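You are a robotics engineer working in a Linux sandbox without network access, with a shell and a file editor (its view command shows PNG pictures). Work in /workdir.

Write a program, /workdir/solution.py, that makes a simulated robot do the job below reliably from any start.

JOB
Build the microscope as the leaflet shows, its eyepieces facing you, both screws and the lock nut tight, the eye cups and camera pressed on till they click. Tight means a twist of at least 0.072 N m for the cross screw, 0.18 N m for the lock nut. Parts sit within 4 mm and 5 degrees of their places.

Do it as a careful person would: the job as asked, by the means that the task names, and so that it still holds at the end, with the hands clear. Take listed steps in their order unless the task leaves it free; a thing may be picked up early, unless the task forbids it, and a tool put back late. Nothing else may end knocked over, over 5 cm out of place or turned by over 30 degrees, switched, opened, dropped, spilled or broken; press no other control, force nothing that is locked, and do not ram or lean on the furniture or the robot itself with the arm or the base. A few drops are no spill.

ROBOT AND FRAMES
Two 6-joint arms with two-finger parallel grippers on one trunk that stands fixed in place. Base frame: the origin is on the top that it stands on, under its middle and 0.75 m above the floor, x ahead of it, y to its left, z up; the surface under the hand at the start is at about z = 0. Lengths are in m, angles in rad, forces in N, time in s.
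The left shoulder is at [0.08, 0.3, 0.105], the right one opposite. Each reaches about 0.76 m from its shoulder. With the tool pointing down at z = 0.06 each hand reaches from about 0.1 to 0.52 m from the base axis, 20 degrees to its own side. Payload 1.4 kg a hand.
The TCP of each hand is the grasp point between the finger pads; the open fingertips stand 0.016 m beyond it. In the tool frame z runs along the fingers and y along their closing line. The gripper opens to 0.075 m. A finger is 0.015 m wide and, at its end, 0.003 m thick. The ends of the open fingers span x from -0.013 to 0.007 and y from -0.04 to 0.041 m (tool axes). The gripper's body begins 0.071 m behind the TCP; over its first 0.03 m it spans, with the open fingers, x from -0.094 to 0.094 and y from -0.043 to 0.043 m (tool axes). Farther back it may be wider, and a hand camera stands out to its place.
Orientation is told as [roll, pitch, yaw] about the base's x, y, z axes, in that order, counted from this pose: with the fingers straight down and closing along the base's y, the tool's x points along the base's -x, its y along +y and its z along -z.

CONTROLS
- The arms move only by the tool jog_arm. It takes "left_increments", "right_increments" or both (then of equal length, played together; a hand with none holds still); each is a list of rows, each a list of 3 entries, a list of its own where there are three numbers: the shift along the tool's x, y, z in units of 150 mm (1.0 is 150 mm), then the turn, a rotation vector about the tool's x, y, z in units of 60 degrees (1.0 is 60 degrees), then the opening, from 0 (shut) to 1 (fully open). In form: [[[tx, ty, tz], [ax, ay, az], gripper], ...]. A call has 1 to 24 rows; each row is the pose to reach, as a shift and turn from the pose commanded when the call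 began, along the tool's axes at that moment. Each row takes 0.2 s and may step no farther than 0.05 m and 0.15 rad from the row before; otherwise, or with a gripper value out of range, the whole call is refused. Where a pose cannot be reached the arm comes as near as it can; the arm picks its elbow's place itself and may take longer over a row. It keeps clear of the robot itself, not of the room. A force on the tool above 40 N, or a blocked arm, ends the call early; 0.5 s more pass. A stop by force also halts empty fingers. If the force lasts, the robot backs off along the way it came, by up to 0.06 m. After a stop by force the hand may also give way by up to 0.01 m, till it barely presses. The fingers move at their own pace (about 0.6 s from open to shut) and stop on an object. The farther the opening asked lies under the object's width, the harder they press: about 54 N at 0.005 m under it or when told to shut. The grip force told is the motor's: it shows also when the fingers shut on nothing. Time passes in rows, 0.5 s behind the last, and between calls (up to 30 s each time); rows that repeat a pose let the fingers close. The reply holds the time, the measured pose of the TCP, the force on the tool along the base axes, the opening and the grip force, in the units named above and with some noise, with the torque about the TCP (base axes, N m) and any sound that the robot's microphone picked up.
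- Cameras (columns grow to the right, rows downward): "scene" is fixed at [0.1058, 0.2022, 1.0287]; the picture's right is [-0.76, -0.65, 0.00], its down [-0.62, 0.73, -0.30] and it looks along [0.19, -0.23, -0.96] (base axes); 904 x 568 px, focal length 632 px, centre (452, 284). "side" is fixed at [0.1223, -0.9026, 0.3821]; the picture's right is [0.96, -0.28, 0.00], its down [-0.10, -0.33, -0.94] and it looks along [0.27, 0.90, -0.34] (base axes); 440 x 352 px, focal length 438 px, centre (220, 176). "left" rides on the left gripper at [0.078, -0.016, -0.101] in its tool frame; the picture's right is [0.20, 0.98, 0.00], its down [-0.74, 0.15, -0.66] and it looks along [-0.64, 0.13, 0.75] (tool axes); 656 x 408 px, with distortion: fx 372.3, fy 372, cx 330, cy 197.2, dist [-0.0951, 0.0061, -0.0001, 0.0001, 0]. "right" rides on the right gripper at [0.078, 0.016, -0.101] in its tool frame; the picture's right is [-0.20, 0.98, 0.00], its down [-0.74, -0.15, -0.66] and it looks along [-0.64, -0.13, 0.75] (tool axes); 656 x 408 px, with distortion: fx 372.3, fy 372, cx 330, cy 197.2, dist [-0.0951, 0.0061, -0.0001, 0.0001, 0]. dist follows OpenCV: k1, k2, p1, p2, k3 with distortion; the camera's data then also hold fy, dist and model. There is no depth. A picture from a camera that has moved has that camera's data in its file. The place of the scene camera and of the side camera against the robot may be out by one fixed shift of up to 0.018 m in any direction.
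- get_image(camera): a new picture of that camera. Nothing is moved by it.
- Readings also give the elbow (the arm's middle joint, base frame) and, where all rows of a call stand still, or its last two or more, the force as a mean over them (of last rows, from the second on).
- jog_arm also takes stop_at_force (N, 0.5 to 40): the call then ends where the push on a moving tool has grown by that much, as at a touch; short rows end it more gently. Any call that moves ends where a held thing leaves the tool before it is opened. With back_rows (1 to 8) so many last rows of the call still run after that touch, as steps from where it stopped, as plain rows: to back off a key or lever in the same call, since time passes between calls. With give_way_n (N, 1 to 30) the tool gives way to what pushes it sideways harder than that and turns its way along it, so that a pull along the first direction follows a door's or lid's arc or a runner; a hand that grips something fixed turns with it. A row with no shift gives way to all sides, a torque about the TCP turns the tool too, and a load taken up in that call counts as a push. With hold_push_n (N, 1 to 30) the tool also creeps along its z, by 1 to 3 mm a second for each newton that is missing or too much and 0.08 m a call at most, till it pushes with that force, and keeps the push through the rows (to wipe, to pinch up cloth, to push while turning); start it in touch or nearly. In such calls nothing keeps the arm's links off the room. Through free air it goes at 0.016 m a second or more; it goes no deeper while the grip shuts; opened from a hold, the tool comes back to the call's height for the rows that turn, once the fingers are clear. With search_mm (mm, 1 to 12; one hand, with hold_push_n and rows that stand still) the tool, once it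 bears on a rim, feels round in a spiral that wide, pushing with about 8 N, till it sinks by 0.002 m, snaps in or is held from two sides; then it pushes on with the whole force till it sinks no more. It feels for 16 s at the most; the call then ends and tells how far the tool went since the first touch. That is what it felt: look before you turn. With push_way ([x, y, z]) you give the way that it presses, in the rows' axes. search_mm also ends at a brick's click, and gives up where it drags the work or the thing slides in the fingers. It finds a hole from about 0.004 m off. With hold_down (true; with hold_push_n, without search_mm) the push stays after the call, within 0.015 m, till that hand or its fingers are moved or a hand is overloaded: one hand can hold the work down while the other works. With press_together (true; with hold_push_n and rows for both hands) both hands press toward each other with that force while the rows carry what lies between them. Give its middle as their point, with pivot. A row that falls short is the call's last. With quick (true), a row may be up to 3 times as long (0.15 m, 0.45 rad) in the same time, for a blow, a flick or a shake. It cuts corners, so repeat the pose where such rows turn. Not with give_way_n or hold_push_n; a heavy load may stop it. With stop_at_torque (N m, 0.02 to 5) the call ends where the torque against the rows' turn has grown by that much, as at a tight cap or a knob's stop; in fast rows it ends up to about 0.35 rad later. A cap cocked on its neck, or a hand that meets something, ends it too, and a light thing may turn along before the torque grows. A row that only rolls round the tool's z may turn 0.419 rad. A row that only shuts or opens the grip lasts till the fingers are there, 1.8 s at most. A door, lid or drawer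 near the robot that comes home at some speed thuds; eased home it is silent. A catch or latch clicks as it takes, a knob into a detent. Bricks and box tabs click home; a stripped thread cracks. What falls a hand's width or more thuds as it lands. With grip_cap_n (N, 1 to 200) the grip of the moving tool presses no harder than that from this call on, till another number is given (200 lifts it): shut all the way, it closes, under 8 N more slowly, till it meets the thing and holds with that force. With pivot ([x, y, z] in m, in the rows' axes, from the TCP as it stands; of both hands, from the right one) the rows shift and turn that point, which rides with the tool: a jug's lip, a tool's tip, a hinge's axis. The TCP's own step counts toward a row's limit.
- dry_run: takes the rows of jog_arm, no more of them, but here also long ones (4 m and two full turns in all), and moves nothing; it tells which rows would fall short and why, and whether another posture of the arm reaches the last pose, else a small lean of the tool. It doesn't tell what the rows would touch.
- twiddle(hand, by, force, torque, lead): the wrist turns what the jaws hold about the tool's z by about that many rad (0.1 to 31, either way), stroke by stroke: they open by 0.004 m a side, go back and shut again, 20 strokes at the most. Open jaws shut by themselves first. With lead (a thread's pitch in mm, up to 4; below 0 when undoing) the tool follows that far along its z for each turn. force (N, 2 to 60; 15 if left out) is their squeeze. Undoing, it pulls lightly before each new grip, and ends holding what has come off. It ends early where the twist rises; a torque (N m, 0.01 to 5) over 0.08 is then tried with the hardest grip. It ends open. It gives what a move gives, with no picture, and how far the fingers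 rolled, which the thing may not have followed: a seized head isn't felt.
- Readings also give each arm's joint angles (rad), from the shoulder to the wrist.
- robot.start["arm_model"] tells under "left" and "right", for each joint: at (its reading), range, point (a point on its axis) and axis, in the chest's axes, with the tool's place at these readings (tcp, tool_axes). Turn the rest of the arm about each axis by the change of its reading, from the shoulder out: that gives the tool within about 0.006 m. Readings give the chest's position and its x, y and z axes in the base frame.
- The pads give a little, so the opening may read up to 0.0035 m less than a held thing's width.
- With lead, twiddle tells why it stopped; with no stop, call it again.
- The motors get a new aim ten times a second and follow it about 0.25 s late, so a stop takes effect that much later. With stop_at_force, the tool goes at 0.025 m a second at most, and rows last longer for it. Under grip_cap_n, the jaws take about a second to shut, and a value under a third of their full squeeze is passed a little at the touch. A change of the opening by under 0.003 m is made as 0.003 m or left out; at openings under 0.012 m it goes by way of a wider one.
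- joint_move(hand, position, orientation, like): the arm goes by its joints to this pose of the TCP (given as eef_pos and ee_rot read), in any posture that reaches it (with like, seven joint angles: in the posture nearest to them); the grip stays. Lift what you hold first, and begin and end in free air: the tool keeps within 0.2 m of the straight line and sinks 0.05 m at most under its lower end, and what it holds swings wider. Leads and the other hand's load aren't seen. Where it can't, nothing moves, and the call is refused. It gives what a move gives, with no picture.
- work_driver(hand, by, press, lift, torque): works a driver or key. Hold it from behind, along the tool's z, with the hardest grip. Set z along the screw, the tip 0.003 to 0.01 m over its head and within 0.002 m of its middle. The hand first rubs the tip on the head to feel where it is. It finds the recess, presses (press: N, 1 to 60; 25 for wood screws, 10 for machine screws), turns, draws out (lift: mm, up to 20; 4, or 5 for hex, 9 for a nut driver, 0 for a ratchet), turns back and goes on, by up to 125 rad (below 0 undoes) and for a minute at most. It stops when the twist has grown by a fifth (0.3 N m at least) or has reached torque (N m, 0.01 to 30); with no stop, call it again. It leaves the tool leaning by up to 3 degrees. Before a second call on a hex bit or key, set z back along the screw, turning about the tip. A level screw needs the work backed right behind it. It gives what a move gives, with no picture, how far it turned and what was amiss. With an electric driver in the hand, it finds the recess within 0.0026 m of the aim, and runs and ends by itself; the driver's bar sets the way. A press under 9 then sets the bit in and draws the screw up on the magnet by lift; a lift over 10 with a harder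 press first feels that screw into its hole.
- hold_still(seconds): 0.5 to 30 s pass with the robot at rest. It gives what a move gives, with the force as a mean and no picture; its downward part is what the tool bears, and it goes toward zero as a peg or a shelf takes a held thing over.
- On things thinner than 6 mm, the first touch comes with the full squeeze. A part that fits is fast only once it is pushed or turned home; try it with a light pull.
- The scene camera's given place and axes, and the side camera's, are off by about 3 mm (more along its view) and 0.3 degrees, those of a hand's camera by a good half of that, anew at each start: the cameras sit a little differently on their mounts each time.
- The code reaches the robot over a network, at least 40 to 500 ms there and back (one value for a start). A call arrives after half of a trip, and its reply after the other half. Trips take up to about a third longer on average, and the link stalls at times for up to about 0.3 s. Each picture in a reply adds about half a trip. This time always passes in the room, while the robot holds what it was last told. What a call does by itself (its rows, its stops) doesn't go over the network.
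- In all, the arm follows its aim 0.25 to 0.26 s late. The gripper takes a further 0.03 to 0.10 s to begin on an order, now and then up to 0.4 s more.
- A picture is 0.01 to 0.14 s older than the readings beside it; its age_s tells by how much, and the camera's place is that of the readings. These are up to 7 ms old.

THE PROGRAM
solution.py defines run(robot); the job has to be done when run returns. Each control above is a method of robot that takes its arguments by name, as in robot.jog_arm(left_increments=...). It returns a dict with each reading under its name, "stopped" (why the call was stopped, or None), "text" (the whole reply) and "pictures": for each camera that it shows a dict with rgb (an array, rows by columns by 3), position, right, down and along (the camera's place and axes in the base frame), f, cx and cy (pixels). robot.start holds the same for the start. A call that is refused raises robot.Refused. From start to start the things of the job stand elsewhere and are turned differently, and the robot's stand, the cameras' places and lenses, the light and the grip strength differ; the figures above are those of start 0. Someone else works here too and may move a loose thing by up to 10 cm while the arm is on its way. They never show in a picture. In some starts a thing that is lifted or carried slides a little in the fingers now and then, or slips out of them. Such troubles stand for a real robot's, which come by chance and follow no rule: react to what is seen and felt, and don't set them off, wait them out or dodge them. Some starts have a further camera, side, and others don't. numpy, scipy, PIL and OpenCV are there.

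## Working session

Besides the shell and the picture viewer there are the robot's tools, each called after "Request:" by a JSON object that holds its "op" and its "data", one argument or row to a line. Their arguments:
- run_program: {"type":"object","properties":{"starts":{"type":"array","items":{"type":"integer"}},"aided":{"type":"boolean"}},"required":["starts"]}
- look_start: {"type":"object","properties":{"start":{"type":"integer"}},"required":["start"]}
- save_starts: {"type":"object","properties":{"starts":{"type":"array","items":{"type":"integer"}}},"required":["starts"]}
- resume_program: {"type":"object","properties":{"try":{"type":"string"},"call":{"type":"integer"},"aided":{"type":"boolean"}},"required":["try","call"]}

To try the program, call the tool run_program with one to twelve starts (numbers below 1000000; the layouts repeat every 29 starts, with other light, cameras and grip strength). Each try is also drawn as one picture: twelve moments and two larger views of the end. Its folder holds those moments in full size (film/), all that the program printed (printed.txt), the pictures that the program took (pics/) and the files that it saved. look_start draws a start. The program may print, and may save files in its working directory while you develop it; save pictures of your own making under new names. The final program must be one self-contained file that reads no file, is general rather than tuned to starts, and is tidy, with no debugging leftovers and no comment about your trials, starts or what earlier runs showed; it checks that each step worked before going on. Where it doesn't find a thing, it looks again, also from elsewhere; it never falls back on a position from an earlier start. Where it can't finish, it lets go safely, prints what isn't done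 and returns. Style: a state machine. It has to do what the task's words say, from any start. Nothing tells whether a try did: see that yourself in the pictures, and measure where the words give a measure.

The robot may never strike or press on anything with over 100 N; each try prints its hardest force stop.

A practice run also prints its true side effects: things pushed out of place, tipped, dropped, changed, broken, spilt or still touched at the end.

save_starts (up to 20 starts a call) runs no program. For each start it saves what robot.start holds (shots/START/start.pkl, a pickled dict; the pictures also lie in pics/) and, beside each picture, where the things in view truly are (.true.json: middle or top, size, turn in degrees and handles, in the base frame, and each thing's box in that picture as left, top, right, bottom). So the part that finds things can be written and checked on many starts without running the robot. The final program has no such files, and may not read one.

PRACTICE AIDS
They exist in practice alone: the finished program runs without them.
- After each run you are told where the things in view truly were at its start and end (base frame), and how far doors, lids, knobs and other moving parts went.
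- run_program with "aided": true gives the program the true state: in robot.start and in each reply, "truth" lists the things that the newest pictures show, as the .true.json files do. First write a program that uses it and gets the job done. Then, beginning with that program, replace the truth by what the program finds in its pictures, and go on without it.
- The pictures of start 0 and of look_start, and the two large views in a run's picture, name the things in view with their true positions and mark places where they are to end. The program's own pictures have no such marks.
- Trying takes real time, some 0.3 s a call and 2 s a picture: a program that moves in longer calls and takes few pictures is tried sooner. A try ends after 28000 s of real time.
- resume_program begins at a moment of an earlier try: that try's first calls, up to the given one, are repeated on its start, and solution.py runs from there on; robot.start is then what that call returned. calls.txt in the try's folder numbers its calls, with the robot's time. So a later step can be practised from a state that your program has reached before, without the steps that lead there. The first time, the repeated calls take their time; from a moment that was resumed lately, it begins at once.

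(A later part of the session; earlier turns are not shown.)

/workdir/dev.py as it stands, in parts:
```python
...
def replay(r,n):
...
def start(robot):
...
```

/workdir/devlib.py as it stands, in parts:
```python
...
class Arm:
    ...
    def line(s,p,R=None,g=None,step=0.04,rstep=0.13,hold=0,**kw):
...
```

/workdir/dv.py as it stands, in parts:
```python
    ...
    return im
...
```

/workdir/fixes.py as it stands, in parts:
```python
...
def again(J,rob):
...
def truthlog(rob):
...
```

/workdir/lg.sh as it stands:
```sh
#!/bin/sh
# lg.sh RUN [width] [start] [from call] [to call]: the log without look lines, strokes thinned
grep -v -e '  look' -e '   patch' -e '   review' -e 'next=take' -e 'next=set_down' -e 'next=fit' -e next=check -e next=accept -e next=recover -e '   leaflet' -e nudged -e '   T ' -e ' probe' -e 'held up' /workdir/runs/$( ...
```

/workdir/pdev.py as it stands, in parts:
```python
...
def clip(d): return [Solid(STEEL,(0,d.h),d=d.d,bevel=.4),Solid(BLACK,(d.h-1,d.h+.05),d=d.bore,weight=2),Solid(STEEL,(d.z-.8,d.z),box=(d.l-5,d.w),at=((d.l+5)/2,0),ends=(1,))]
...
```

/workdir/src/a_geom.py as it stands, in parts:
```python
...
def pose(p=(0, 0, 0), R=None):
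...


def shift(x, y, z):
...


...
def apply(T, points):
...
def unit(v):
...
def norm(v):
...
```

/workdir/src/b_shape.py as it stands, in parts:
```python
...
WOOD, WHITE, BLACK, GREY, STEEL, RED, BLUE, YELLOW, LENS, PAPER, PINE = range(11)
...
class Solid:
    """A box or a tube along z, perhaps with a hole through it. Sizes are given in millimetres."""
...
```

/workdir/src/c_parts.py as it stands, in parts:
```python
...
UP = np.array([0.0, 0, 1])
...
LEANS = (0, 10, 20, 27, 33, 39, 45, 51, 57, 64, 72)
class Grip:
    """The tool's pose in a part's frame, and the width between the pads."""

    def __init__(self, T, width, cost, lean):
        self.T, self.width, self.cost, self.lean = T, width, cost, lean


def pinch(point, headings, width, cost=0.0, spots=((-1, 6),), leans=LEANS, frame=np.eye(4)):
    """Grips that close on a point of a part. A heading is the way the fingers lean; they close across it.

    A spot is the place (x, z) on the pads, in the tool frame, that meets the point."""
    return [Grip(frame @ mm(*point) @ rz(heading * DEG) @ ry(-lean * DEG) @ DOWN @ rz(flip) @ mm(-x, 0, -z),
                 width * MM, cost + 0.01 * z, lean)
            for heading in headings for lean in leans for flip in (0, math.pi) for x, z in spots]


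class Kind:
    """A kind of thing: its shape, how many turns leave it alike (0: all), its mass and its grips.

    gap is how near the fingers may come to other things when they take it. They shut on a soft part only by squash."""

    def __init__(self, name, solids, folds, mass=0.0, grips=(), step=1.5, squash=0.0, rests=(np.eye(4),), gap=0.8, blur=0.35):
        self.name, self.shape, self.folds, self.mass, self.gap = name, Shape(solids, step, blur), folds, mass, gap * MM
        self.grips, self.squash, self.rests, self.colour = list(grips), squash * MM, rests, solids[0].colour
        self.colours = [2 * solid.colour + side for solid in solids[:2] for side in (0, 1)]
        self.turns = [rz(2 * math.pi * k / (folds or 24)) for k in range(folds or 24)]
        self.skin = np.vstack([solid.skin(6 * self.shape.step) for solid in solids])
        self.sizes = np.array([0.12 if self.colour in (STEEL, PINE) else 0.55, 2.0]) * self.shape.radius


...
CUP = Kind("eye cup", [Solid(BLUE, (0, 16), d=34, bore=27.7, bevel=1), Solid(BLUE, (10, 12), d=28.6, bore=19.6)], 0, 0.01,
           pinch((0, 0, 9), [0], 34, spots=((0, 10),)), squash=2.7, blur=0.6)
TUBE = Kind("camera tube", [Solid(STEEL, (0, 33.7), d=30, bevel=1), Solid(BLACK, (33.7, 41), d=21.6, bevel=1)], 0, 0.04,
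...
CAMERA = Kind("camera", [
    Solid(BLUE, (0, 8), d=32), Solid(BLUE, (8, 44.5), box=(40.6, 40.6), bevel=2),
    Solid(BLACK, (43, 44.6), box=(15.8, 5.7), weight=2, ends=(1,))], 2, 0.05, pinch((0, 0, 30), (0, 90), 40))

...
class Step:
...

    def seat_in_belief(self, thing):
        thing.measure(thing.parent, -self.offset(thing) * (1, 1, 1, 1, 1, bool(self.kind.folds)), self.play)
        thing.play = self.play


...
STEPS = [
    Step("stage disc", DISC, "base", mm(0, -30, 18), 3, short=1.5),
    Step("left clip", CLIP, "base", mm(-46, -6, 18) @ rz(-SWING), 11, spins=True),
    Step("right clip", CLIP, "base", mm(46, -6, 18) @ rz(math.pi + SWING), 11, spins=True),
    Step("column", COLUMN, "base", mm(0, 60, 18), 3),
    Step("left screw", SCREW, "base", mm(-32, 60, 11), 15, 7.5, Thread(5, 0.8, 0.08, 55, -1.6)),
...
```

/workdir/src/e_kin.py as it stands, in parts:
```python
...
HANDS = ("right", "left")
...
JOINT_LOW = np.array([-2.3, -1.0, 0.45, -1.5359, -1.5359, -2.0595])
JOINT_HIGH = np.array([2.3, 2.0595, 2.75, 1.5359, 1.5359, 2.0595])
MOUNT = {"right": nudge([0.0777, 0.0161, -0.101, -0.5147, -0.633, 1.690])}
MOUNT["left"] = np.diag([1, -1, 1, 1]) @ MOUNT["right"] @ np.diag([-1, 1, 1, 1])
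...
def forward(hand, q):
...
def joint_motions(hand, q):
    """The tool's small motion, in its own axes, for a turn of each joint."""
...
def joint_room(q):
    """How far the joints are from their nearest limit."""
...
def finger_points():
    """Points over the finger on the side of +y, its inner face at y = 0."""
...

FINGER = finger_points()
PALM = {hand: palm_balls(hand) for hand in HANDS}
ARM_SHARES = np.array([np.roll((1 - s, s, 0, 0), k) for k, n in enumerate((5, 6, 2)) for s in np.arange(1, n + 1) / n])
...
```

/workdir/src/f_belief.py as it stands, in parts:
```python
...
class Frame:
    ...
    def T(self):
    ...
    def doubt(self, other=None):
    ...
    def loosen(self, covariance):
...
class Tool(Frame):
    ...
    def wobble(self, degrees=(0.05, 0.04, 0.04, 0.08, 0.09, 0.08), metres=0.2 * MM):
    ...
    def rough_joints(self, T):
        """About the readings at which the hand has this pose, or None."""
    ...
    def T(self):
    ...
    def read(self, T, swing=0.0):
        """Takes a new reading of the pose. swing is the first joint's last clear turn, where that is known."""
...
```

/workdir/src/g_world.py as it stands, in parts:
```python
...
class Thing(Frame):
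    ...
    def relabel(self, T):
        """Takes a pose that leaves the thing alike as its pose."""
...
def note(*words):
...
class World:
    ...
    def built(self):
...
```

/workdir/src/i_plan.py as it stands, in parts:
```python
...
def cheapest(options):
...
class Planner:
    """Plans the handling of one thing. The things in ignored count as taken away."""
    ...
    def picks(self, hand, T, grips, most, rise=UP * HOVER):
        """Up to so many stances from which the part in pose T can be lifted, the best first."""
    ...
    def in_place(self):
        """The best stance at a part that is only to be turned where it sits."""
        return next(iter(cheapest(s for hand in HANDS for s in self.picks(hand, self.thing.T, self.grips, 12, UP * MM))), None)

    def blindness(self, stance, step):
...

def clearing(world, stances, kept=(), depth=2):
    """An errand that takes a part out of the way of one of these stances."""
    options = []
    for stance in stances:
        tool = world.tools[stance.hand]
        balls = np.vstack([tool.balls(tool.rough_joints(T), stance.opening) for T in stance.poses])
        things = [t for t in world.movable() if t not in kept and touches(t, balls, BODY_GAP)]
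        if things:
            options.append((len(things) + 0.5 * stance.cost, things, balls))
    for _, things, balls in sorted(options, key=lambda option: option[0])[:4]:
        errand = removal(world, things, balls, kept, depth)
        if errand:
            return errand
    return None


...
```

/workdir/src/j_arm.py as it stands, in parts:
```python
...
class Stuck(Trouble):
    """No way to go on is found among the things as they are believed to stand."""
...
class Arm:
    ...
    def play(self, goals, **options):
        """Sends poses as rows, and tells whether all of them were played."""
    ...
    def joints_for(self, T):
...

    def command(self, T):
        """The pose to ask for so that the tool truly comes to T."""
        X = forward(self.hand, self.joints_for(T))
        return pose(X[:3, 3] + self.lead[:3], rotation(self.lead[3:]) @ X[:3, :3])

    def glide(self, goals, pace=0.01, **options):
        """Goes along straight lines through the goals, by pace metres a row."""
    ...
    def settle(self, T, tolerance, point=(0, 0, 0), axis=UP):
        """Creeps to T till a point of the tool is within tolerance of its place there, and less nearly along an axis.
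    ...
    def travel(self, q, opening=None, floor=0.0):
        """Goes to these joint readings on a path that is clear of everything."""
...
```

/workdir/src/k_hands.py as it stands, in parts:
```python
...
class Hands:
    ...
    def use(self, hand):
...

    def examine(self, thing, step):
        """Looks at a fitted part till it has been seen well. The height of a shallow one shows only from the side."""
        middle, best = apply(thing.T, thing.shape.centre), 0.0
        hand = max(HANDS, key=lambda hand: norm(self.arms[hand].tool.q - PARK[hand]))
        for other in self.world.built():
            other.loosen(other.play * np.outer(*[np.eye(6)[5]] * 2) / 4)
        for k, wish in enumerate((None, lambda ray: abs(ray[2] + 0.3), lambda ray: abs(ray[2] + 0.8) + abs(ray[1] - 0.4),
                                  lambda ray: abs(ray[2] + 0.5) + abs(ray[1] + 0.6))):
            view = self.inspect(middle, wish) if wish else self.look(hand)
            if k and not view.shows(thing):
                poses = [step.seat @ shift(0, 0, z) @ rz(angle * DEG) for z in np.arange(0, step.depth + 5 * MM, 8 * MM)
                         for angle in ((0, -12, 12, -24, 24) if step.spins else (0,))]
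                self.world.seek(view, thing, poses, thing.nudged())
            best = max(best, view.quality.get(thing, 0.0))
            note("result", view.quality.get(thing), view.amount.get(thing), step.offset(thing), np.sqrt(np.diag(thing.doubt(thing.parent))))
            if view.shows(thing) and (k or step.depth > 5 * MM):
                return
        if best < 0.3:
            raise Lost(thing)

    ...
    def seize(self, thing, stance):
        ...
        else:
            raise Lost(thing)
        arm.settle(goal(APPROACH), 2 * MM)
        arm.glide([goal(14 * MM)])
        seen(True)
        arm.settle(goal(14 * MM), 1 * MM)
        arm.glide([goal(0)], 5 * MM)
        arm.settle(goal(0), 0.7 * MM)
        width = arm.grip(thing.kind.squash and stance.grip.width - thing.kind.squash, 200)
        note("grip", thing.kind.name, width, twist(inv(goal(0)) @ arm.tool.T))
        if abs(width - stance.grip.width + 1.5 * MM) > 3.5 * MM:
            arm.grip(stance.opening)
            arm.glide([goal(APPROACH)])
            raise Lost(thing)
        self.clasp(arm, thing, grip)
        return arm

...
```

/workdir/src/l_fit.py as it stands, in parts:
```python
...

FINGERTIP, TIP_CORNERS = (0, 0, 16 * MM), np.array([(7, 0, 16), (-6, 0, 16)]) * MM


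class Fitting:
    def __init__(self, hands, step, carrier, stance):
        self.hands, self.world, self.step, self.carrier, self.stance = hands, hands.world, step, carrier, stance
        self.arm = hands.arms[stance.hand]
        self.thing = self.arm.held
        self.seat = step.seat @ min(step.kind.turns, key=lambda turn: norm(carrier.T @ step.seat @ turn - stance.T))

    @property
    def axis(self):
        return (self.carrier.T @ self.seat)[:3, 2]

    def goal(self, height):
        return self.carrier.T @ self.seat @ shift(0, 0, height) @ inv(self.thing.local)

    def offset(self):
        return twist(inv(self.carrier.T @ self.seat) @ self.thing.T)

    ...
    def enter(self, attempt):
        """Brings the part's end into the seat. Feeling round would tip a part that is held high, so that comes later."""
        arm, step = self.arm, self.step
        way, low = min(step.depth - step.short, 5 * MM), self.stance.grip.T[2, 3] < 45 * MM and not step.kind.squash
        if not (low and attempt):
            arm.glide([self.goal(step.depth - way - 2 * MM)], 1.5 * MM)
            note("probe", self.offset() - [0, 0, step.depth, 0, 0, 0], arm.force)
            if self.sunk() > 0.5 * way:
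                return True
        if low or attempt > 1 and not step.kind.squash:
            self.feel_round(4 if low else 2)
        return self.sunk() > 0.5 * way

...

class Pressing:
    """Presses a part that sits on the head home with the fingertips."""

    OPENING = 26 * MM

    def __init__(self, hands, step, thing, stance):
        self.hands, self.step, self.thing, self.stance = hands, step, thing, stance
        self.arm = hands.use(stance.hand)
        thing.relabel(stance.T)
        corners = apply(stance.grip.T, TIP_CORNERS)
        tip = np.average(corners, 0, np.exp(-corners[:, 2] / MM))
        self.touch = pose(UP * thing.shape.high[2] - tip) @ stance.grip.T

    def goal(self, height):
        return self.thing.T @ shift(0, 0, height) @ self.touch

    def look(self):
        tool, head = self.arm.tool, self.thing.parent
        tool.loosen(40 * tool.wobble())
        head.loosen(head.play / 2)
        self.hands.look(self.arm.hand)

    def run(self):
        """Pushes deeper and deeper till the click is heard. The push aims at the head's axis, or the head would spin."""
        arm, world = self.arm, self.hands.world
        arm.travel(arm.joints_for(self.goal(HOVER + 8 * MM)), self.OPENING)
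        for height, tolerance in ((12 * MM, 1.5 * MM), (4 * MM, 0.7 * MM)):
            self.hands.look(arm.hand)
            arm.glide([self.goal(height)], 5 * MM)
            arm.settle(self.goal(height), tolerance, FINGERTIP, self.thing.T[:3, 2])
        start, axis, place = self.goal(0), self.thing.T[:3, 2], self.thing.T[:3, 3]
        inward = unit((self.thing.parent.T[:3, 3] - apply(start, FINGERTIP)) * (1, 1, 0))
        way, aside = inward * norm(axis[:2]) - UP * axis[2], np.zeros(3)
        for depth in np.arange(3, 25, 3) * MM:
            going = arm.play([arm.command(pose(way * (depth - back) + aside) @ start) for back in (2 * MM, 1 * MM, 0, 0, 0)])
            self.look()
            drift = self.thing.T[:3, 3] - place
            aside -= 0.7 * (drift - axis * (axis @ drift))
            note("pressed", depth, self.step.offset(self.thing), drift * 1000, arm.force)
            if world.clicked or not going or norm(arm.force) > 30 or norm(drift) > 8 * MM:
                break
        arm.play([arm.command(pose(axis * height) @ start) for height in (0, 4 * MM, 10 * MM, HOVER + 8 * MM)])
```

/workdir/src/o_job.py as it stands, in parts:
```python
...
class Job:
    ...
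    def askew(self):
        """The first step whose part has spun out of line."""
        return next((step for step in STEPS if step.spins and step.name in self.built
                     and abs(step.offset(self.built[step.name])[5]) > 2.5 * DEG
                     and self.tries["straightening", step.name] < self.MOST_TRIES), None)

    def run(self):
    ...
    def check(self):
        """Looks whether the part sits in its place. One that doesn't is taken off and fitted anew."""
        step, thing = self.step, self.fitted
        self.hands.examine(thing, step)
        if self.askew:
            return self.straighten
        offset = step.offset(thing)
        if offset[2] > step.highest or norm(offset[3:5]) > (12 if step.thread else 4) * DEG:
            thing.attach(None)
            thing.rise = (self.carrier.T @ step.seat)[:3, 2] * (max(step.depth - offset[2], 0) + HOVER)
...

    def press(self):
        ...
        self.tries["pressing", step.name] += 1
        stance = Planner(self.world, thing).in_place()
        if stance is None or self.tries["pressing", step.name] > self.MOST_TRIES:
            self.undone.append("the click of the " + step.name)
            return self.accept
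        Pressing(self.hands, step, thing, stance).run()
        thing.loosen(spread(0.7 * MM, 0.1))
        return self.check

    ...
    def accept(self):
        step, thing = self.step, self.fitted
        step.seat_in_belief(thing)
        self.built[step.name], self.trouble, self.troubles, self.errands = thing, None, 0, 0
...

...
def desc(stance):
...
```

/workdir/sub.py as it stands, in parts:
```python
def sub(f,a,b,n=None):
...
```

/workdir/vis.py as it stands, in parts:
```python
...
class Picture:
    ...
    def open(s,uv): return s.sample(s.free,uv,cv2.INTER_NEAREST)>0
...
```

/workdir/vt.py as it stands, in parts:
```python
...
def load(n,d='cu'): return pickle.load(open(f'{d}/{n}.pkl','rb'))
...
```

```bash
cd /workdir; ./lg.sh 53 220 1 1130 | tail -120
```

```text
1166 pressed 0.006 [-0.0 0.3 1.2|-0.1 -0.2 -0.0] [0.922 1.58 -0.111] [-4.7 2 10.2]
1167    ! heard: snap
1168 pressed 0.009 [-0.0 0.2 1.1|-0.0 -0.2 -0.0] [0.894 1.5 -0.21] [-10.5 3.8 15.7]
1170 result 0.7716 178.2 [0.5 0.4 2.2|-0.1 -0.2 -0.0] [0.3 0.6 0.5|0.4 0.3 0.1]
1170 == right eye cup next=plan t=2291
1170 errand right eye cup eye cup True r c0.7 l10 w34 h90^ z19 r c1.1 l10 w34 h-18 z19 b0.5 [0.281 -0.405]
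1180 grip eye cup 0.0314 [-0.1 0.3 1.0|0.3 0.4 0.1]
1184 load eye cup 0.7045 [-0.1 -0.0 -1.0|-0.1 -0.5 -0.0]
1188 hover [0.2 -0.1 10.6|-0.4 -0.3 0.0] [0.3 0.3 0.4|0.4 0.4 0.5] [0.2 1.5 0.7]
1190 seen [-0.1 0.1 -3.3|0.3 -1.7 -1.3] [-0.6 1 1.5]
1192 home [-0.0 0.2 2.0|0.6 -1.7 -1.2] [-0.7 1.3 4.7]
1196 result 0.8548 181.6 [-0.2 0.1 2.0|-0.2 -0.0 0.0] [0.3 0.3 0.5|0.9 0.9 0.1]
1196 == right eye cup next=press t=2331
1203 pressed 0.003 [-0.2 0.2 1.7|-0.5 -0.1 0.0] [0.159 -0.217 -0.0166] [-4.1 -1.9 5]
1205 pressed 0.006 [-0.2 0.2 1.6|-0.7 -0.2 0.0] [0.597 -0.778 0.0552] [-5 -2.4 6.4]
1206    ! heard: snap
1207 pressed 0.009 [-0.1 0.2 1.6|-0.7 -0.4 0.0] [0.905 -0.173 0.771] [-8.9 -2.9 10.7]
1209 result 0.7146 203.7 [-0.5 0.1 1.2|-0.8 -0.3 0.0] [0.3 0.2 0.4|0.3 0.3 0.1]
1209 == right eye cup next=straighten t=2348
1209 straighten binocular head [-0.0 0.2 -0.3|0.4 -0.3 3.8] r c0.5 l33 w56 h1 z31
1218 grip binocular head 0.0557 [0.1 -0.2 1.0|0.3 0.1 0.0]
1220 straightened [0.5 0.0 -0.8|0.2 -0.3 -0.2] [-2.4 -1.1 2.4]
1225 result 0.3827 167.6 [1.9 0.5 0.4|0.9 -0.9 -1.3] [1.0 1.2 1.1|0.6 0.3 0.4]
1227 result 0.5623 209.7 [0.7 0.5 -1.0|0.2 -0.2 -0.6] [0.3 0.5 0.3|0.2 0.2 0.2]
1227 == right eye cup next=plan t=2376
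1228 result 0.6993 163.9 [0.0 0.2 0.5|-0.8 -0.5 0.0] [0.1 0.1 0.1|0.2 0.2 0.1]
1228 == camera tube next=plan t=2376
1228 errand camera tube camera tube True r c0.6 l33 w30 h-45 z27 r c1.4 l33 w30 h-18 z27 b0.9 [0.353 -0.379]
1232 TROUBLE the camera tube is not in its place
1237 == camera tube next=plan t=2397
1237 errand camera tube camera tube True r c0.6 l33 w30 h-45 z27 r c1.4 l33 w30 h-18 z27 b0.9 [0.353 -0.379]
1245 grip camera tube 0.0286 [0.2 0.1 0.1|0.2 0.2 0.3]
1249 load camera tube 0.8137 [-0.4 0.0 -0.2|0.0 -0.1 -0.0]
1252 hover [-0.1 -0.2 13.0|-0.1 0.1 0.1] [0.4 0.3 0.2|0.3 0.3 0.5] [2.6 0.7 3]
1254 seen [0.2 -0.2 -6.4|0.3 0.1 0.1] [2.7 0.6 4.9]
1256 home [0.1 0.1 0.7|0.3 -0.4 0.3] [-0.4 0.9 6.2]
1260 result 0.6833 113.3 [0.4 -0.1 0.2|-0.0 0.0 0.0] [0.3 0.5 0.3|0.6 0.5 0.1]
1260 == camera next=plan t=2432
1260 errand camera camera False r c0.4 l33 w40 h-61 z34 r c0.6 l33 w40 h-60 z34 [0.35 -0.605]
1271 grip camera 0.0414 [-0.9 0.2 0.2|0.1 0.1 -0.1]
1274 load camera 0.7842 [1.0 0.0 0.3|0.2 0.4 0.3]
1276 put camera [-0.9 0.3 0.2|-0.1 1.1 -0.6]
1280 == camera next=plan t=2462
1280 errand camera camera True r c0.6 l51 w40 h30 z33 r c1.2 l51 w40 h-2 z33 b0.8 [0.353 -0.379]
1293 grip camera 0.0414 [-0.6 0.4 -0.1|0.0 0.2 0.0]
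1297 load camera 0.9115 [4.3 -0.0 3.5|2.1 -0.7 1.9]
1306 hover [-0.1 -0.6 10.6|-0.0 -0.2 0.0] [0.7 2.1 1.2|1.7 0.8 1.6] [-1.6 0.3 -3.1]
1308 seen [0.0 -1.8 -4.8|-0.2 -0.4 0.2] [-0.1 0.3 4.2]
1310 home [0.1 -1.7 1.7|2.0 -0.4 -0.0] [-3.5 0.6 7.8]
1315 result 0.6926 119.3 [0.2 -1.5 1.3|0.0 0.0 -0.3] [0.4 0.9 0.5|0.5 0.5 1.7]
1315 == camera next=press t=2510
1323 pressed 0.003 [0.2 -1.6 1.2|0.1 0.0 -0.9] [-0.0656 -0.358 -0.113] [0.6 -0.5 2.6]
1325 pressed 0.006 [0.2 -1.6 1.2|0.1 -0.0 -1.0] [0.0322 -0.155 -0.133] [0.7 -0.3 3.7]
1327 pressed 0.009 [0.2 -1.5 1.2|0.1 -0.0 -1.0] [0.0612 -0.117 -0.143] [1 -1 5.1]
1329 pressed 0.012 [0.2 -1.5 1.2|0.1 -0.0 -1.0] [0.103 -0.0726 -0.151] [1 -0.1 4.8]
1331 pressed 0.015 [0.2 -1.5 1.2|0.1 -0.0 -1.0] [0.0839 0.145 -0.149] [0.9 -0.7 5.3]
1333 pressed 0.018 [0.2 -1.5 1.2|0.1 -0.0 -1.0] [0.0718 0.167 -0.151] [0.9 0 7.1]
1335 pressed 0.021 [0.2 -1.4 1.2|0.0 -0.0 -1.3] [-0.0193 0.68 -0.167] [0.6 -0.6 7.7]
1337 pressed 0.024 [0.2 -1.5 1.2|0.0 -0.0 -1.2] [-0.0687 0.709 -0.157] [0.4 -1.1 8.7]
1339 result 0.6882 82.46 [0.8 -1.3 1.5|-0.0 -0.0 -1.4] [0.6 0.9 0.5|0.3 0.4 0.7]
1339 == camera next=press t=2533
1346 pressed 0.003 [0.7 -1.6 1.2|-0.1 0.1 -1.4] [-0.251 -0.259 -0.083] [0.3 -2.1 2.5]
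1348 pressed 0.006 [0.7 -1.7 1.2|-0.1 0.1 -1.4] [-0.325 -0.264 -0.0753] [0.4 0.6 3.6]
1350 pressed 0.009 [0.7 -1.7 1.2|-0.1 0.1 -1.4] [-0.364 -0.247 -0.071] [1.7 -0.4 4.5]
1352 pressed 0.012 [0.7 -1.7 1.3|-0.1 0.1 -1.4] [-0.421 -0.18 -0.0671] [1.4 -0.4 5.1]
1354 pressed 0.015 [0.7 -1.7 1.2|-0.1 0.1 -1.4] [-0.344 -0.488 -0.0884] [0.9 -0.3 6.3]
1356 pressed 0.018 [0.7 -1.7 1.2|-0.1 0.1 -1.4] [-0.347 -0.526 -0.0878] [0.6 0.5 6.7]
1358 pressed 0.021 [0.7 -1.7 1.2|-0.1 0.1 -1.4] [-0.345 -0.414 -0.0902] [0.2 -1.1 7.4]
1360 pressed 0.024 [0.8 -1.7 1.2|-0.1 0.1 -1.4] [-0.337 -0.901 -0.0952] [0.4 -0.6 7.3]
1362 result 0.6484 79.16 [1.3 -1.5 1.1|-0.1 0.0 -1.4] [0.6 0.9 0.6|0.3 0.3 0.5]
1362 == camera next=straighten t=2556
1362 straighten binocular head [-0.0 0.3 -0.2|-0.1 -0.1 -2.9] None
1362 == camera next=plan t=2556
1362 == camera next=straighten t=2556
1362 straighten binocular head [-0.0 0.3 -0.2|-0.1 -0.1 -2.9] None
1362 == camera next=plan t=2556
1362 == camera next=straighten t=2556
1362 straighten binocular head [-0.0 0.3 -0.2|-0.1 -0.1 -2.9] None
1362 == camera next=plan t=2556
1362 == camera next=straighten t=2556
1362 straighten binocular head [-0.0 0.3 -0.2|-0.1 -0.1 -2.9] None
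1362 == camera next=plan t=2556
1363 result 0.6962 80.67 [1.2 -1.5 1.1|-0.1 0.1 -1.4] [0.6 0.9 0.6|0.3 0.3 0.5]
1363 == camera next=press t=2556
1371 pressed 0.003 [0.4 -1.4 0.9|-0.1 0.0 -1.3] [0.239 0.544 -0.0594] [1.2 -0.7 3.4]
1373 pressed 0.006 [0.5 -1.4 1.0|-0.1 0.1 -1.3] [0.149 0.0807 -0.0553] [-0.3 -0.6 0.9]
1375 pressed 0.009 [0.5 -1.4 1.0|-0.1 0.1 -1.3] [0.0701 -0.423 -0.0547] [0.1 1.1 3.5]
1377 pressed 0.012 [0.5 -1.4 1.0|-0.1 0.1 -1.3] [0.0414 -0.629 -0.0543] [0.7 0.2 5.6]
1379 pressed 0.015 [0.5 -1.4 1.0|-0.1 0.1 -1.3] [0.0321 -0.469 -0.0528] [0 -1.6 6.3]
1381 pressed 0.018 [0.5 -1.4 1.0|-0.1 0.1 -1.3] [-0.0832 -0.598 -0.0434] [0.4 -0.6 7.2]
1383 pressed 0.021 [0.5 -1.4 1.0|-0.1 0.0 -1.3] [-0.197 -0.586 -0.0335] [0.1 -1.3 4.2]
1385 pressed 0.024 [0.5 -1.4 0.9|-0.1 0.0 -1.3] [-0.206 -0.883 -0.0508] [0.7 -0.6 8]
1387 result 0.6519 79.3 [0.7 -1.4 1.1|-0.1 0.0 -1.3] [0.6 1.0 0.6|0.3 0.3 0.5]
1387 == camera next=press t=2580
1395 pressed 0.003 [0.7 -1.3 1.1|-0.1 -0.0 -1.3] [0.122 -0.0158 -0.0357] [0.6 0 2.8]
1397 pressed 0.006 [0.8 -1.3 1.2|-0.1 -0.0 -1.3] [0.0439 -0.345 -0.0173] [1.2 -0.4 4.8]
1399 pressed 0.009 [0.8 -1.3 1.2|-0.1 -0.0 -1.3] [0.0267 -0.515 -0.0198] [0.9 0.2 3.2]
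1401 pressed 0.012 [0.8 -1.3 1.2|-0.1 -0.0 -1.3] [-0.00892 -0.577 -0.0198] [0.9 -0.9 5.5]
1403 pressed 0.015 [0.8 -1.3 1.2|-0.1 -0.0 -1.3] [-0.061 -0.566 -0.0174] [0 0 5.2]
1405 pressed 0.018 [0.8 -1.3 1.2|-0.1 -0.0 -1.3] [-0.153 -0.569 -0.01] [0.7 -0.9 7.1]
1407 pressed 0.021 [0.8 -1.3 1.2|-0.1 -0.0 -1.3] [-0.27 -0.499 0.00157] [1.6 -0.8 6.9]
1409 pressed 0.024 [0.8 -1.3 1.2|-0.1 -0.0 -1.3] [-0.267 -0.666 -0.000834] [0.8 -0.6 8.1]
1411 result 0.6854 80.82 [0.6 -1.3 1.1|-0.1 -0.0 -1.3] [0.6 1.0 0.6|0.3 0.4 0.5]
1411 == camera next=press t=2604
1411 == None next=plan t=2604
1411 == None next=straighten t=2604
1411 straighten binocular head [0.4 0.3 0.4|0.0 -0.7 -5.8] None
1411 == None next=plan t=2604
1411 == None next=straighten t=2604
1411 straighten binocular head [0.4 0.3 0.4|0.0 -0.7 -5.8] None
1411 == None next=plan t=2604
1411 == None next=straighten t=2604
1411 straighten binocular head [0.4 0.3 0.4|0.0 -0.7 -5.8] None
1411 == None next=plan t=2604
1411 == None next=straighten t=2604
1411 straighten binocular head [0.4 0.3 0.4|0.0 -0.7 -5.8] None
1411 == None next=plan t=2604
1411 == None next=finish t=2604
1412 == None next=report t=2609
1412 == None next=None t=2609
```

View /workdir/runs/053_start1/film.png

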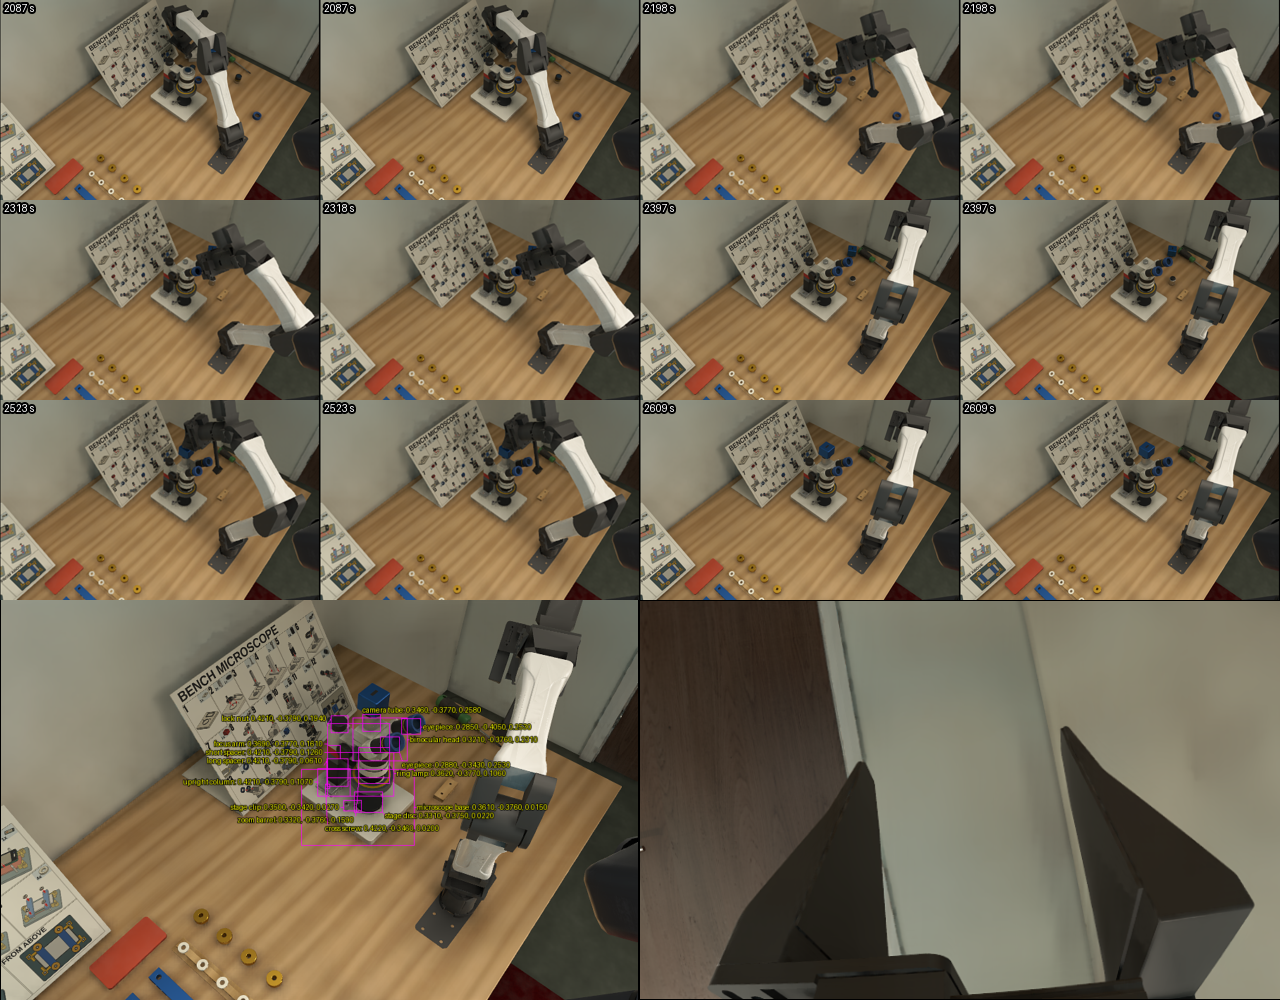

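```bash
cd /workdir; python3 ov.py 53 1297 1308 1310 1321 1337 1411 -s 0.9; grep -n "" ov.py | head -40
```

```text
  nudged camera 0.1266 0.9115 [0.2 0.5 -5.0|0.4 0.2 -2.9]
1297 camer:59/0.91 tube:55/0.88
1308 camer:42/0.81 tube:37/0.78 cup:20/0.83
1310 camer:42/0.76 tube:42/0.82 cup:32/0.73
1321 camer:89/0.54
1337 camer:52/0.77 cup:12/0.63
1411 camer:81/0.69
1:# ov.py RUN n1 n2 ... [-r raw] [-b before] [-c x,y,w,h] [-s scale] [-k kindname]: tile overlays
2:from dev import *
3:from vt import tile,gam
4:a=sys.argv[1:]; c=None; s=1.0; kn=None
5:if '-c' in a: c=list(map(int,a[a.index('-c')+1].split(',')))
6:if '-s' in a: s=float(a[a.index('-s')+1])
7:if '-k' in a: kn=a[a.index('-k')+1]
8:ns=[x for i,x in enumerate(a[1:],1) if x.isdigit() and a[i-1] not in('-s',)]; ims=[]
9:for n in ns:
10:    w,d,name=replay(a[0],n); v=w.view(d,name)
11:    if '-b' not in a: w.follow(v); print(n,brief(v))
12:    back=inv(v.camera.T); vis=[t for t in w.known() if v.picture.may_show(apply(back@t.T,t.shape.centre),t.shape.radius)]
13:    bodies=[(t.shape,back@t.T) for t in vis]; S=max(s,2)
14:    im=dv.draw(v.picture,bodies,S,ks=[] if '-r' in a else range(len(vis)),g=0.7)
15:    if kn:
16:        t=min((t for t in vis if kn in t.kind.name),key=lambda t:norm(apply(back@t.T,t.shape.centre))); uv=v.picture.project(apply(back@t.T,t.shape.centre)); W,H_=(c or [0,0,160,160])[2:]
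17:        cc=[int(max(0,uv[0]-W/2)),int(max(0,uv[1]-H_/2)),W,H_]
18:    else: cc=c
19:    if cc: im=im[int(S*cc[1]):int(S*(cc[1]+cc[3])),int(S*cc[0]):int(S*(cc[0]+cc[2]))]
20:    im=cv2.resize(im,None,fx=s/S,fy=s/S,interpolation=cv2.INTER_AREA); cv2.putText(im,n,(3,14),0,.5,(255,255,255)); ims.append(im)
21:tile(ims,min(len(ims),max(1,1400//ims[0].shape[1])),'v/a.png')
```

View /workdir/v/a.png

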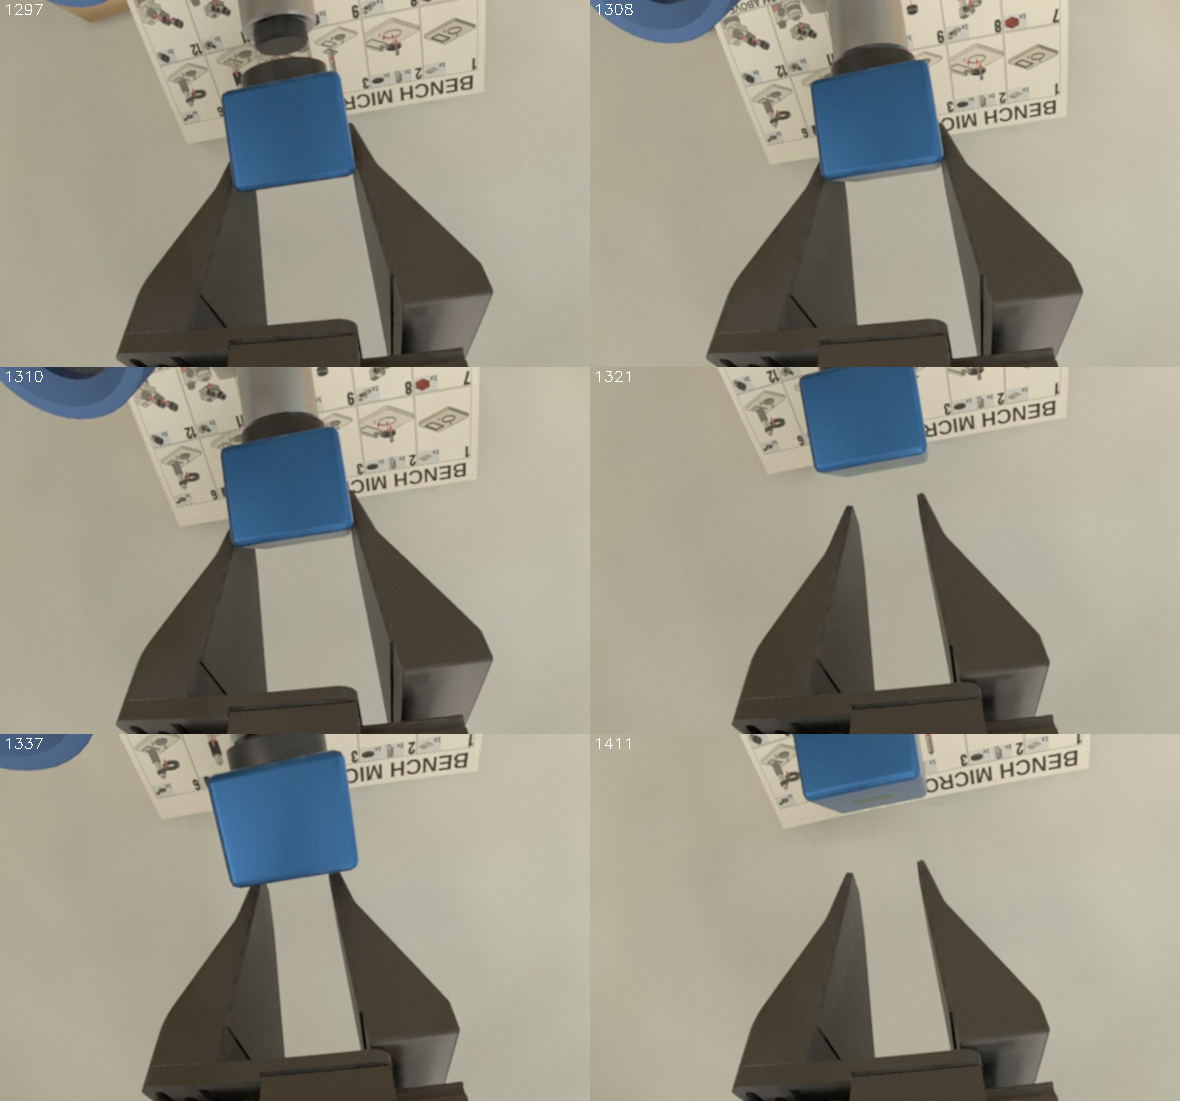

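```bash
cd /workdir; cat > t35.py <<'E'
from dev import *
np.set_printoptions(precision=3,suppress=True,linewidth=170)
for n in sys.argv[2:]:
    w,d,name=replay(sys.argv[1],n); t=w.tools['right']; T=t.T
    cam=[x for x in w.things if x.kind is CAMERA][0]
    print(n,t.q,apply(T,FINGERTIP)*1e3,apply(inv(cam.T)@T,FINGERTIP)*1e3,'lean',math.acos(-T[2,2])/DEG)
E
python3 t35.py 53 1321 1323 1325 1327 1329 1331 1333 1335 1337; sed -n '1,3p;300,312p' runs/053_start1/calls.txt | cut -c1-250; python3 - <<'E'
import pickle
s=pickle.load(open('/workdir/shots/1/start.pkl','rb'))
for j in s['arm_model']['right']['joints']: print(j)
E
```

```text
1321 [-0.39  -0.373  1.492  1.081  0.297 -0.239] [ 354.149 -377.8    335.198] [-0.84   3.16  62.073] lean 57.50037187532784
1323 [-0.396 -0.406  1.58   1.016  0.301 -0.238] [ 356.081 -379.662  322.753] [ 1.09   5.043 49.679] lean 58.08308692757562
1325 [-0.395 -0.412  1.596  0.992  0.302 -0.238] [ 358.232 -379.384  323.12 ] [ 0.256  7.252 50.141] lean 58.91222436435016
1327 [-0.393 -0.418  1.618  0.958  0.312 -0.239] [ 360.524 -379.218  322.503] [ 0.324  9.428 49.527] lean 59.79087555325316
1329 [-0.394 -0.426  1.635  0.934  0.314 -0.239] [ 362.146 -379.768  322.577] [ 0.883 11.034 49.597] lean 60.588930483008006
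1331 [-0.394 -0.428  1.647  0.916  0.318 -0.243] [ 364.221 -380.159  322.645] [ 1.279 13.052 49.663] lean 61.194487222396
1333 [-0.396 -0.438  1.665  0.895  0.323 -0.243] [ 365.841 -379.994  322.41 ] [ 1.484 14.685 49.408] lean 61.98251880008847
1335 [-0.394 -0.447  1.683  0.871  0.319 -0.244] [ 367.278 -380.877  322.236] [ 2.36  16.169 49.216] lean 62.726384917141296
1337 [-0.397 -0.456  1.701  0.849  0.323 -0.248] [ 369.455 -381.24   322.144] [ 3.728 18.491 49.066] lean 63.41781863933804
1 10.8 s jog_arm
2 14.3 s jog_arm
3 16.4 s jog_arm
300 608.3 s jog_arm
301 611.6 s jog_arm
302 613.9 s jog_arm
303 616.4 s jog_arm
304 617.2 s jog_arm
305 617.4 s get_image
306 619.0 s jog_arm
307 619.9 s jog_arm
308 620.0 s get_image
309 621.4 s jog_arm
310 622.3 s jog_arm
311 624.1 s jog_arm
312 627.4 s jog_armTraceback (most recent call last):
  File "<stdin>", line 3, in <module>
KeyError: 'joints'
```

```bash
cd /workdir; cat > e1.py <<'E'
from sub import sub
sub('c_parts.py','''    Solid(BLUE, (0, 8), d=32), Solid(BLUE, (8, 44.5), box=(40.6, 40.6), bevel=2),
''','''    Solid(BLUE, (8, 44.5), box=(40.6, 40.6), bevel=2), Solid(BLACK, (0, 8), d=30, bevel=0.5),
''')
sub('c_parts.py','''    """The tool's pose in a part's frame, and the width between the pads."""

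    def __init__(self, T, width, cost, lean):
        self.T, self.width, self.cost, self.lean = T, width, cost, lean


def pinch(point, headings, width, cost=0.0, spots=((-1, 6),), leans=LEANS, frame=np.eye(4)):''','''    """The tool's pose in a part's frame, and the width between the pads. They shut on a soft part only by squash."""

    def __init__(self, T, width, cost, lean, squash):
        self.T, self.width, self.cost, self.lean, self.squash = T, width, cost, lean, squash


def pinch(point, headings, width, cost=0.0, spots=((-1, 6),), leans=LEANS, frame=np.eye(4), squash=0.0):''')
sub('c_parts.py','width * MM, cost + 0.01 * z, lean)','width * MM, cost + 0.01 * z, lean, squash * MM)')
sub('c_parts.py',' when they take it. They shut on a soft part only by squash."""',' when they take it."""')
sub('c_parts.py','step=1.5, squash=0.0, rests','step=1.5, rests')
sub('c_parts.py','self.grips, self.squash, self.rests, self.colour = list(grips), squash * MM, rests,','self.grips, self.rests, self.colour = list(grips), rests,')
sub('c_parts.py','spots=((0, 10),)), squash=2.7, blur','spots=((0, 10),), squash=2.7), blur')
sub('k_hands.py','thing.kind.squash and stance.grip.width - thing.kind.squash','stance.grip.squash and stance.grip.width - stance.grip.squash')
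sub('l_fit.py','''        way, low = min(step.depth - step.short, 5 * MM), self.stance.grip.T[2, 3] < 45 * MM and not step.kind.squash
''','''        way, hard = min(step.depth - step.short, 5 * MM), not self.stance.grip.squash
        low = hard and self.stance.grip.T[2, 3] < 45 * MM
''')
sub('l_fit.py','attempt > 1 and not step.kind.squash','attempt > 1 and hard')
sub('e_kin.py','MOUNT = {"right"','STIFFNESS = np.array([80, 80, 80, 10, 10, 10])\nMOUNT = {"right"')
sub('f_belief.py','''    @property
    def droop(self):''','''    def leading(self, q, point, force):
        """How far the command must lead the soft joints for a point of the tool to push with a force."""
        force = forward(self.hand, q)[:3, :3].T @ force
        return joint_motions(self.hand, q).T @ np.r_[force, np.cross(point, force)] * (1 / STIFFNESS + self.give.x)

    @property
    def droop(self):''')
sub('j_arm.py','''    def command(self, T):
        """The pose to ask for so that the tool truly comes to T."""
        X = forward(self.hand, self.joints_for(T))
''','''    def command(self, T, push=None):
        """The pose to ask for so that the tool truly comes to T, and there pushes with the fingertips if it is to."""
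        q = self.joints_for(T)
        X = forward(self.hand, q if push is None else np.clip(q + self.tool.leading(q, FINGERTIP, push), JOINT_LOW, JOINT_HIGH))
''')
sub('l_fit.py','''FINGERTIP, TIP_CORNERS = (0, 0, 16 * MM), np.array([(7, 0, 16), (-6, 0, 16)]) * MM

''','')
sub('e_kin.py','FINGER = finger_points()','FINGER = finger_points()\nFINGERTIP, TIP_CORNERS = np.array([0, 0, 16]) * MM, np.array([(7, 0, 16), (-6, 0, 16)]) * MM')
sub('i_plan.py','''        """The best stance at a part that is only to be turned where it sits."""
        return next(iter(cheapest(s for hand in HANDS for s in self.picks(hand, self.thing.T, self.grips, 12, UP * MM))), None)
''','''        """The stances at a part that is only to be turned or pressed where it sits."""
        return cheapest(s for hand in HANDS for s in self.picks(hand, self.thing.T, self.grips, 16, UP * MM))
''')
s=open('src/l_fit.py').read()
i=s.index('class Pressing')
s=s[:i]+'''class Pressing:
    """Presses a part that sits on the head home with the fingertips."""

    OPENING, FORCES = 26 * MM, (5, 9, 13, 17, 21, 25, 29)

    def __init__(self, hands, step, thing):
        self.hands, self.step, self.thing = hands, step, thing
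        stances = Planner(hands.world, thing).in_place()
        if not stances:
            raise Stuck("no hand has room to press the %s" % step.name)
        stance = min(stances, key=lambda stance: stance.cost + 10 * max(0.05 - self.room(stance), 0))
        note("pressing", desc(stance), self.room(stance))
        self.arm = hands.use(stance.hand)
        thing.relabel(stance.T)
        corners = apply(stance.grip.T, TIP_CORNERS)
        tip = np.average(corners, 0, np.exp(-corners[:, 2] / MM))
        self.touch = pose(UP * thing.shape.high[2] - tip) @ stance.grip.T

    def room(self, stance):
        """How far the command stays from the joints' limits in a firm push."""
        tool = self.hands.world.tools[stance.hand]
        q = tool.rough_joints(stance.T @ shift(0, 0, 0.015) @ stance.grip.T)
        return -1.0 if q is None else joint_room(q + tool.leading(q, FINGERTIP, -24 * stance.T[:3, 2]))

    def goal(self, height):
        return self.thing.T @ shift(0, 0, height) @ self.touch

    def look(self):
        tool, head = self.arm.tool, self.thing.parent
        tool.loosen(40 * tool.wobble())
        head.loosen(head.play / 2)
        self.hands.look(self.arm.hand)

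    def run(self):
        """Pushes harder and harder till the click is heard. The push aims at the head's axis, or the head would spin."""
        arm, world = self.arm, self.hands.world
        arm.travel(arm.joints_for(self.goal(HOVER + 8 * MM)), self.OPENING)
        for height, tolerance in ((12 * MM, 1.5 * MM), (4 * MM, 0.7 * MM)):
            self.hands.look(arm.hand)
            arm.glide([self.goal(height)], 5 * MM)
            arm.settle(self.goal(height), tolerance, FINGERTIP, self.thing.T[:3, 2])
        start, axis, place = self.goal(-1 * MM), self.thing.T[:3, 2], self.thing.T[:3, 3]
        inward = unit((self.thing.parent.T[:3, 3] - apply(start, FINGERTIP)) * (1, 1, 0))
        way, aside, pushes = inward * norm(axis[:2]) - UP * axis[2], np.zeros(3), []
        for force in self.FORCES:
            pushes += [arm.command(pose(aside) @ start, way * (force - less)) for less in (4, 2, 0)]
            going = arm.play(pushes[-3:] + pushes[-1:] * 2)
            self.look()
            drift, slide = self.thing.T[:3, 3] - place, apply(arm.tool.T - start, FINGERTIP)
            drift, slide = (v - axis * (axis @ v) for v in (drift, slide))
            aside -= 0.7 * drift
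            note("pressed", force, self.step.offset(self.thing), drift * 1000, slide * 1000, arm.force)
            if world.clicked or not going or max(norm(drift), norm(slide)) > 10 * MM:
                break
        arm.play(pushes[::-2] + [arm.command(pose(axis * height) @ start) for height in (0, 4 * MM, 10 * MM, HOVER + 8 * MM)])
'''
open('src/l_fit.py','w').write(s)
sub('o_job.py','''        stance = Planner(self.world, thing).in_place()
        if stance is None or self.tries["pressing", step.name] > self.MOST_TRIES:
            self.undone.append("the click of the " + step.name)
            return self.accept
        Pressing(self.hands, step, thing, stance).run()
''','''        if self.tries["pressing", step.name] > self.MOST_TRIES:
            self.undone.append("the click of the " + step.name)
            return self.accept
        Pressing(self.hands, step, thing).run()
''')
sub('o_job.py','''        """The first step whose part has spun out of line."""
        return next((step for step in STEPS if step.spins and step.name in self.built
                     and abs(step.offset(self.built[step.name])[5]) > 2.5 * DEG
                     and self.tries["straightening", step.name] < self.MOST_TRIES), None)
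''','''        """The first step whose part may have spun out of line."""
        for step in STEPS:
            thing = self.built.get(step.name)
            if step.spins and thing and self.tries["straightening", step.name] < self.MOST_TRIES:
                if abs(step.offset(thing)[5]) + math.sqrt(thing.doubt(thing.parent)[5, 5]) > 3 * DEG:
                    return step
        return None
''')
sub('o_job.py','''        stance = Planner(self.world, thing).in_place()
        note("straighten", step.name, step.offset(thing), stance and desc(stance))
        if stance:
''','''        self.hands.examine(thing, step, 1)
        stance = abs(step.offset(thing)[5]) > 2 * DEG and turning_stance(self.world, thing)
        note("straighten", step.name, step.offset(thing), stance and desc(stance))
        if stance:
''')
sub('o_job.py','''            self.hands.examine(thing, step)
            step.seat_in_belief(thing)
        return self.plan
''','''            self.hands.examine(thing, step, 1)
            step.seat_in_belief(thing, False)
        return self.plan
''')
sub('c_parts.py','''    def seat_in_belief(self, thing):
''','''    def seat_in_belief(self, thing):
''')
sub('o_job.py','step.seat_in_belief(thing, False)','step.seat_in_belief(thing)')
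sub('i_plan.py','''def clearing(world, stances''','''def turning_stance(world, thing):
    """A stance from which a part can be turned in its seat: at an eye cup on it, or else at the part itself."""
    for handle in [t for t in world.built() if t.parent is thing and t.kind is CUP] + [thing]:
        for stance in Planner(world, handle).in_place():
            grip = copy.copy(stance.grip)
            if handle is not thing:
                grip.T, stance.T = inv(thing.T) @ stance.T @ grip.T, thing.T
            if handle is thing or abs(grip.T[0, 1]) > 0.8:
                stance.grip = grip
                return stance
    return None


def clearing(world, stances''')
sub('k_hands.py','''    def examine(self, thing, step):
        """Looks at a fitted part till it has been seen well. The height of a shallow one shows only from the side."""''','''    def examine(self, thing, step, skipped=0):
        """Looks at a fitted part till it has been seen well, first from where the hand is unless that is skipped.

        The height of a shallow part shows only from the side."""''')
sub('k_hands.py','''        for k, wish in enumerate((None, lambda ray: abs(ray[2] + 0.3), lambda ray: abs(ray[2] + 0.8) + abs(ray[1] - 0.4),
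                                  lambda ray: abs(ray[2] + 0.5) + abs(ray[1] + 0.6))):
''','''        wishes = (None, lambda ray: abs(ray[2] + (0.7 if step.spins else 0.3)), lambda ray: abs(ray[2] + 0.8) + abs(ray[1] - 0.4),
                  lambda ray: abs(ray[2] + 0.5) + abs(ray[1] + 0.6))
        for k, wish in list(enumerate(wishes))[skipped:]:
''')
E
python3 e1.py; cat >> fixes.py <<'E'
def cam1(J,rob):
    again(J,rob); truthlog(rob); J.tries.clear(); J.state=J.press
E
./rs.sh 053_start1 1315 99 cam1; ls runs/053_start1/ck | sort -n | tail -15 | tr '\n' ' '; wc -l runs/053_start1/calls.txt; python3 -c "import dev"
```

```text
1272.pkl 1280.pkl 1294.pkl 1314.pkl 1315.pkl 1338.pkl 1339.pkl 1361.pkl 1362.pkl 1363.pkl 1386.pkl 1387.pkl 1410.pkl 1411.pkl 1412.pkl 1412 runs/053_start1/calls.txt
```

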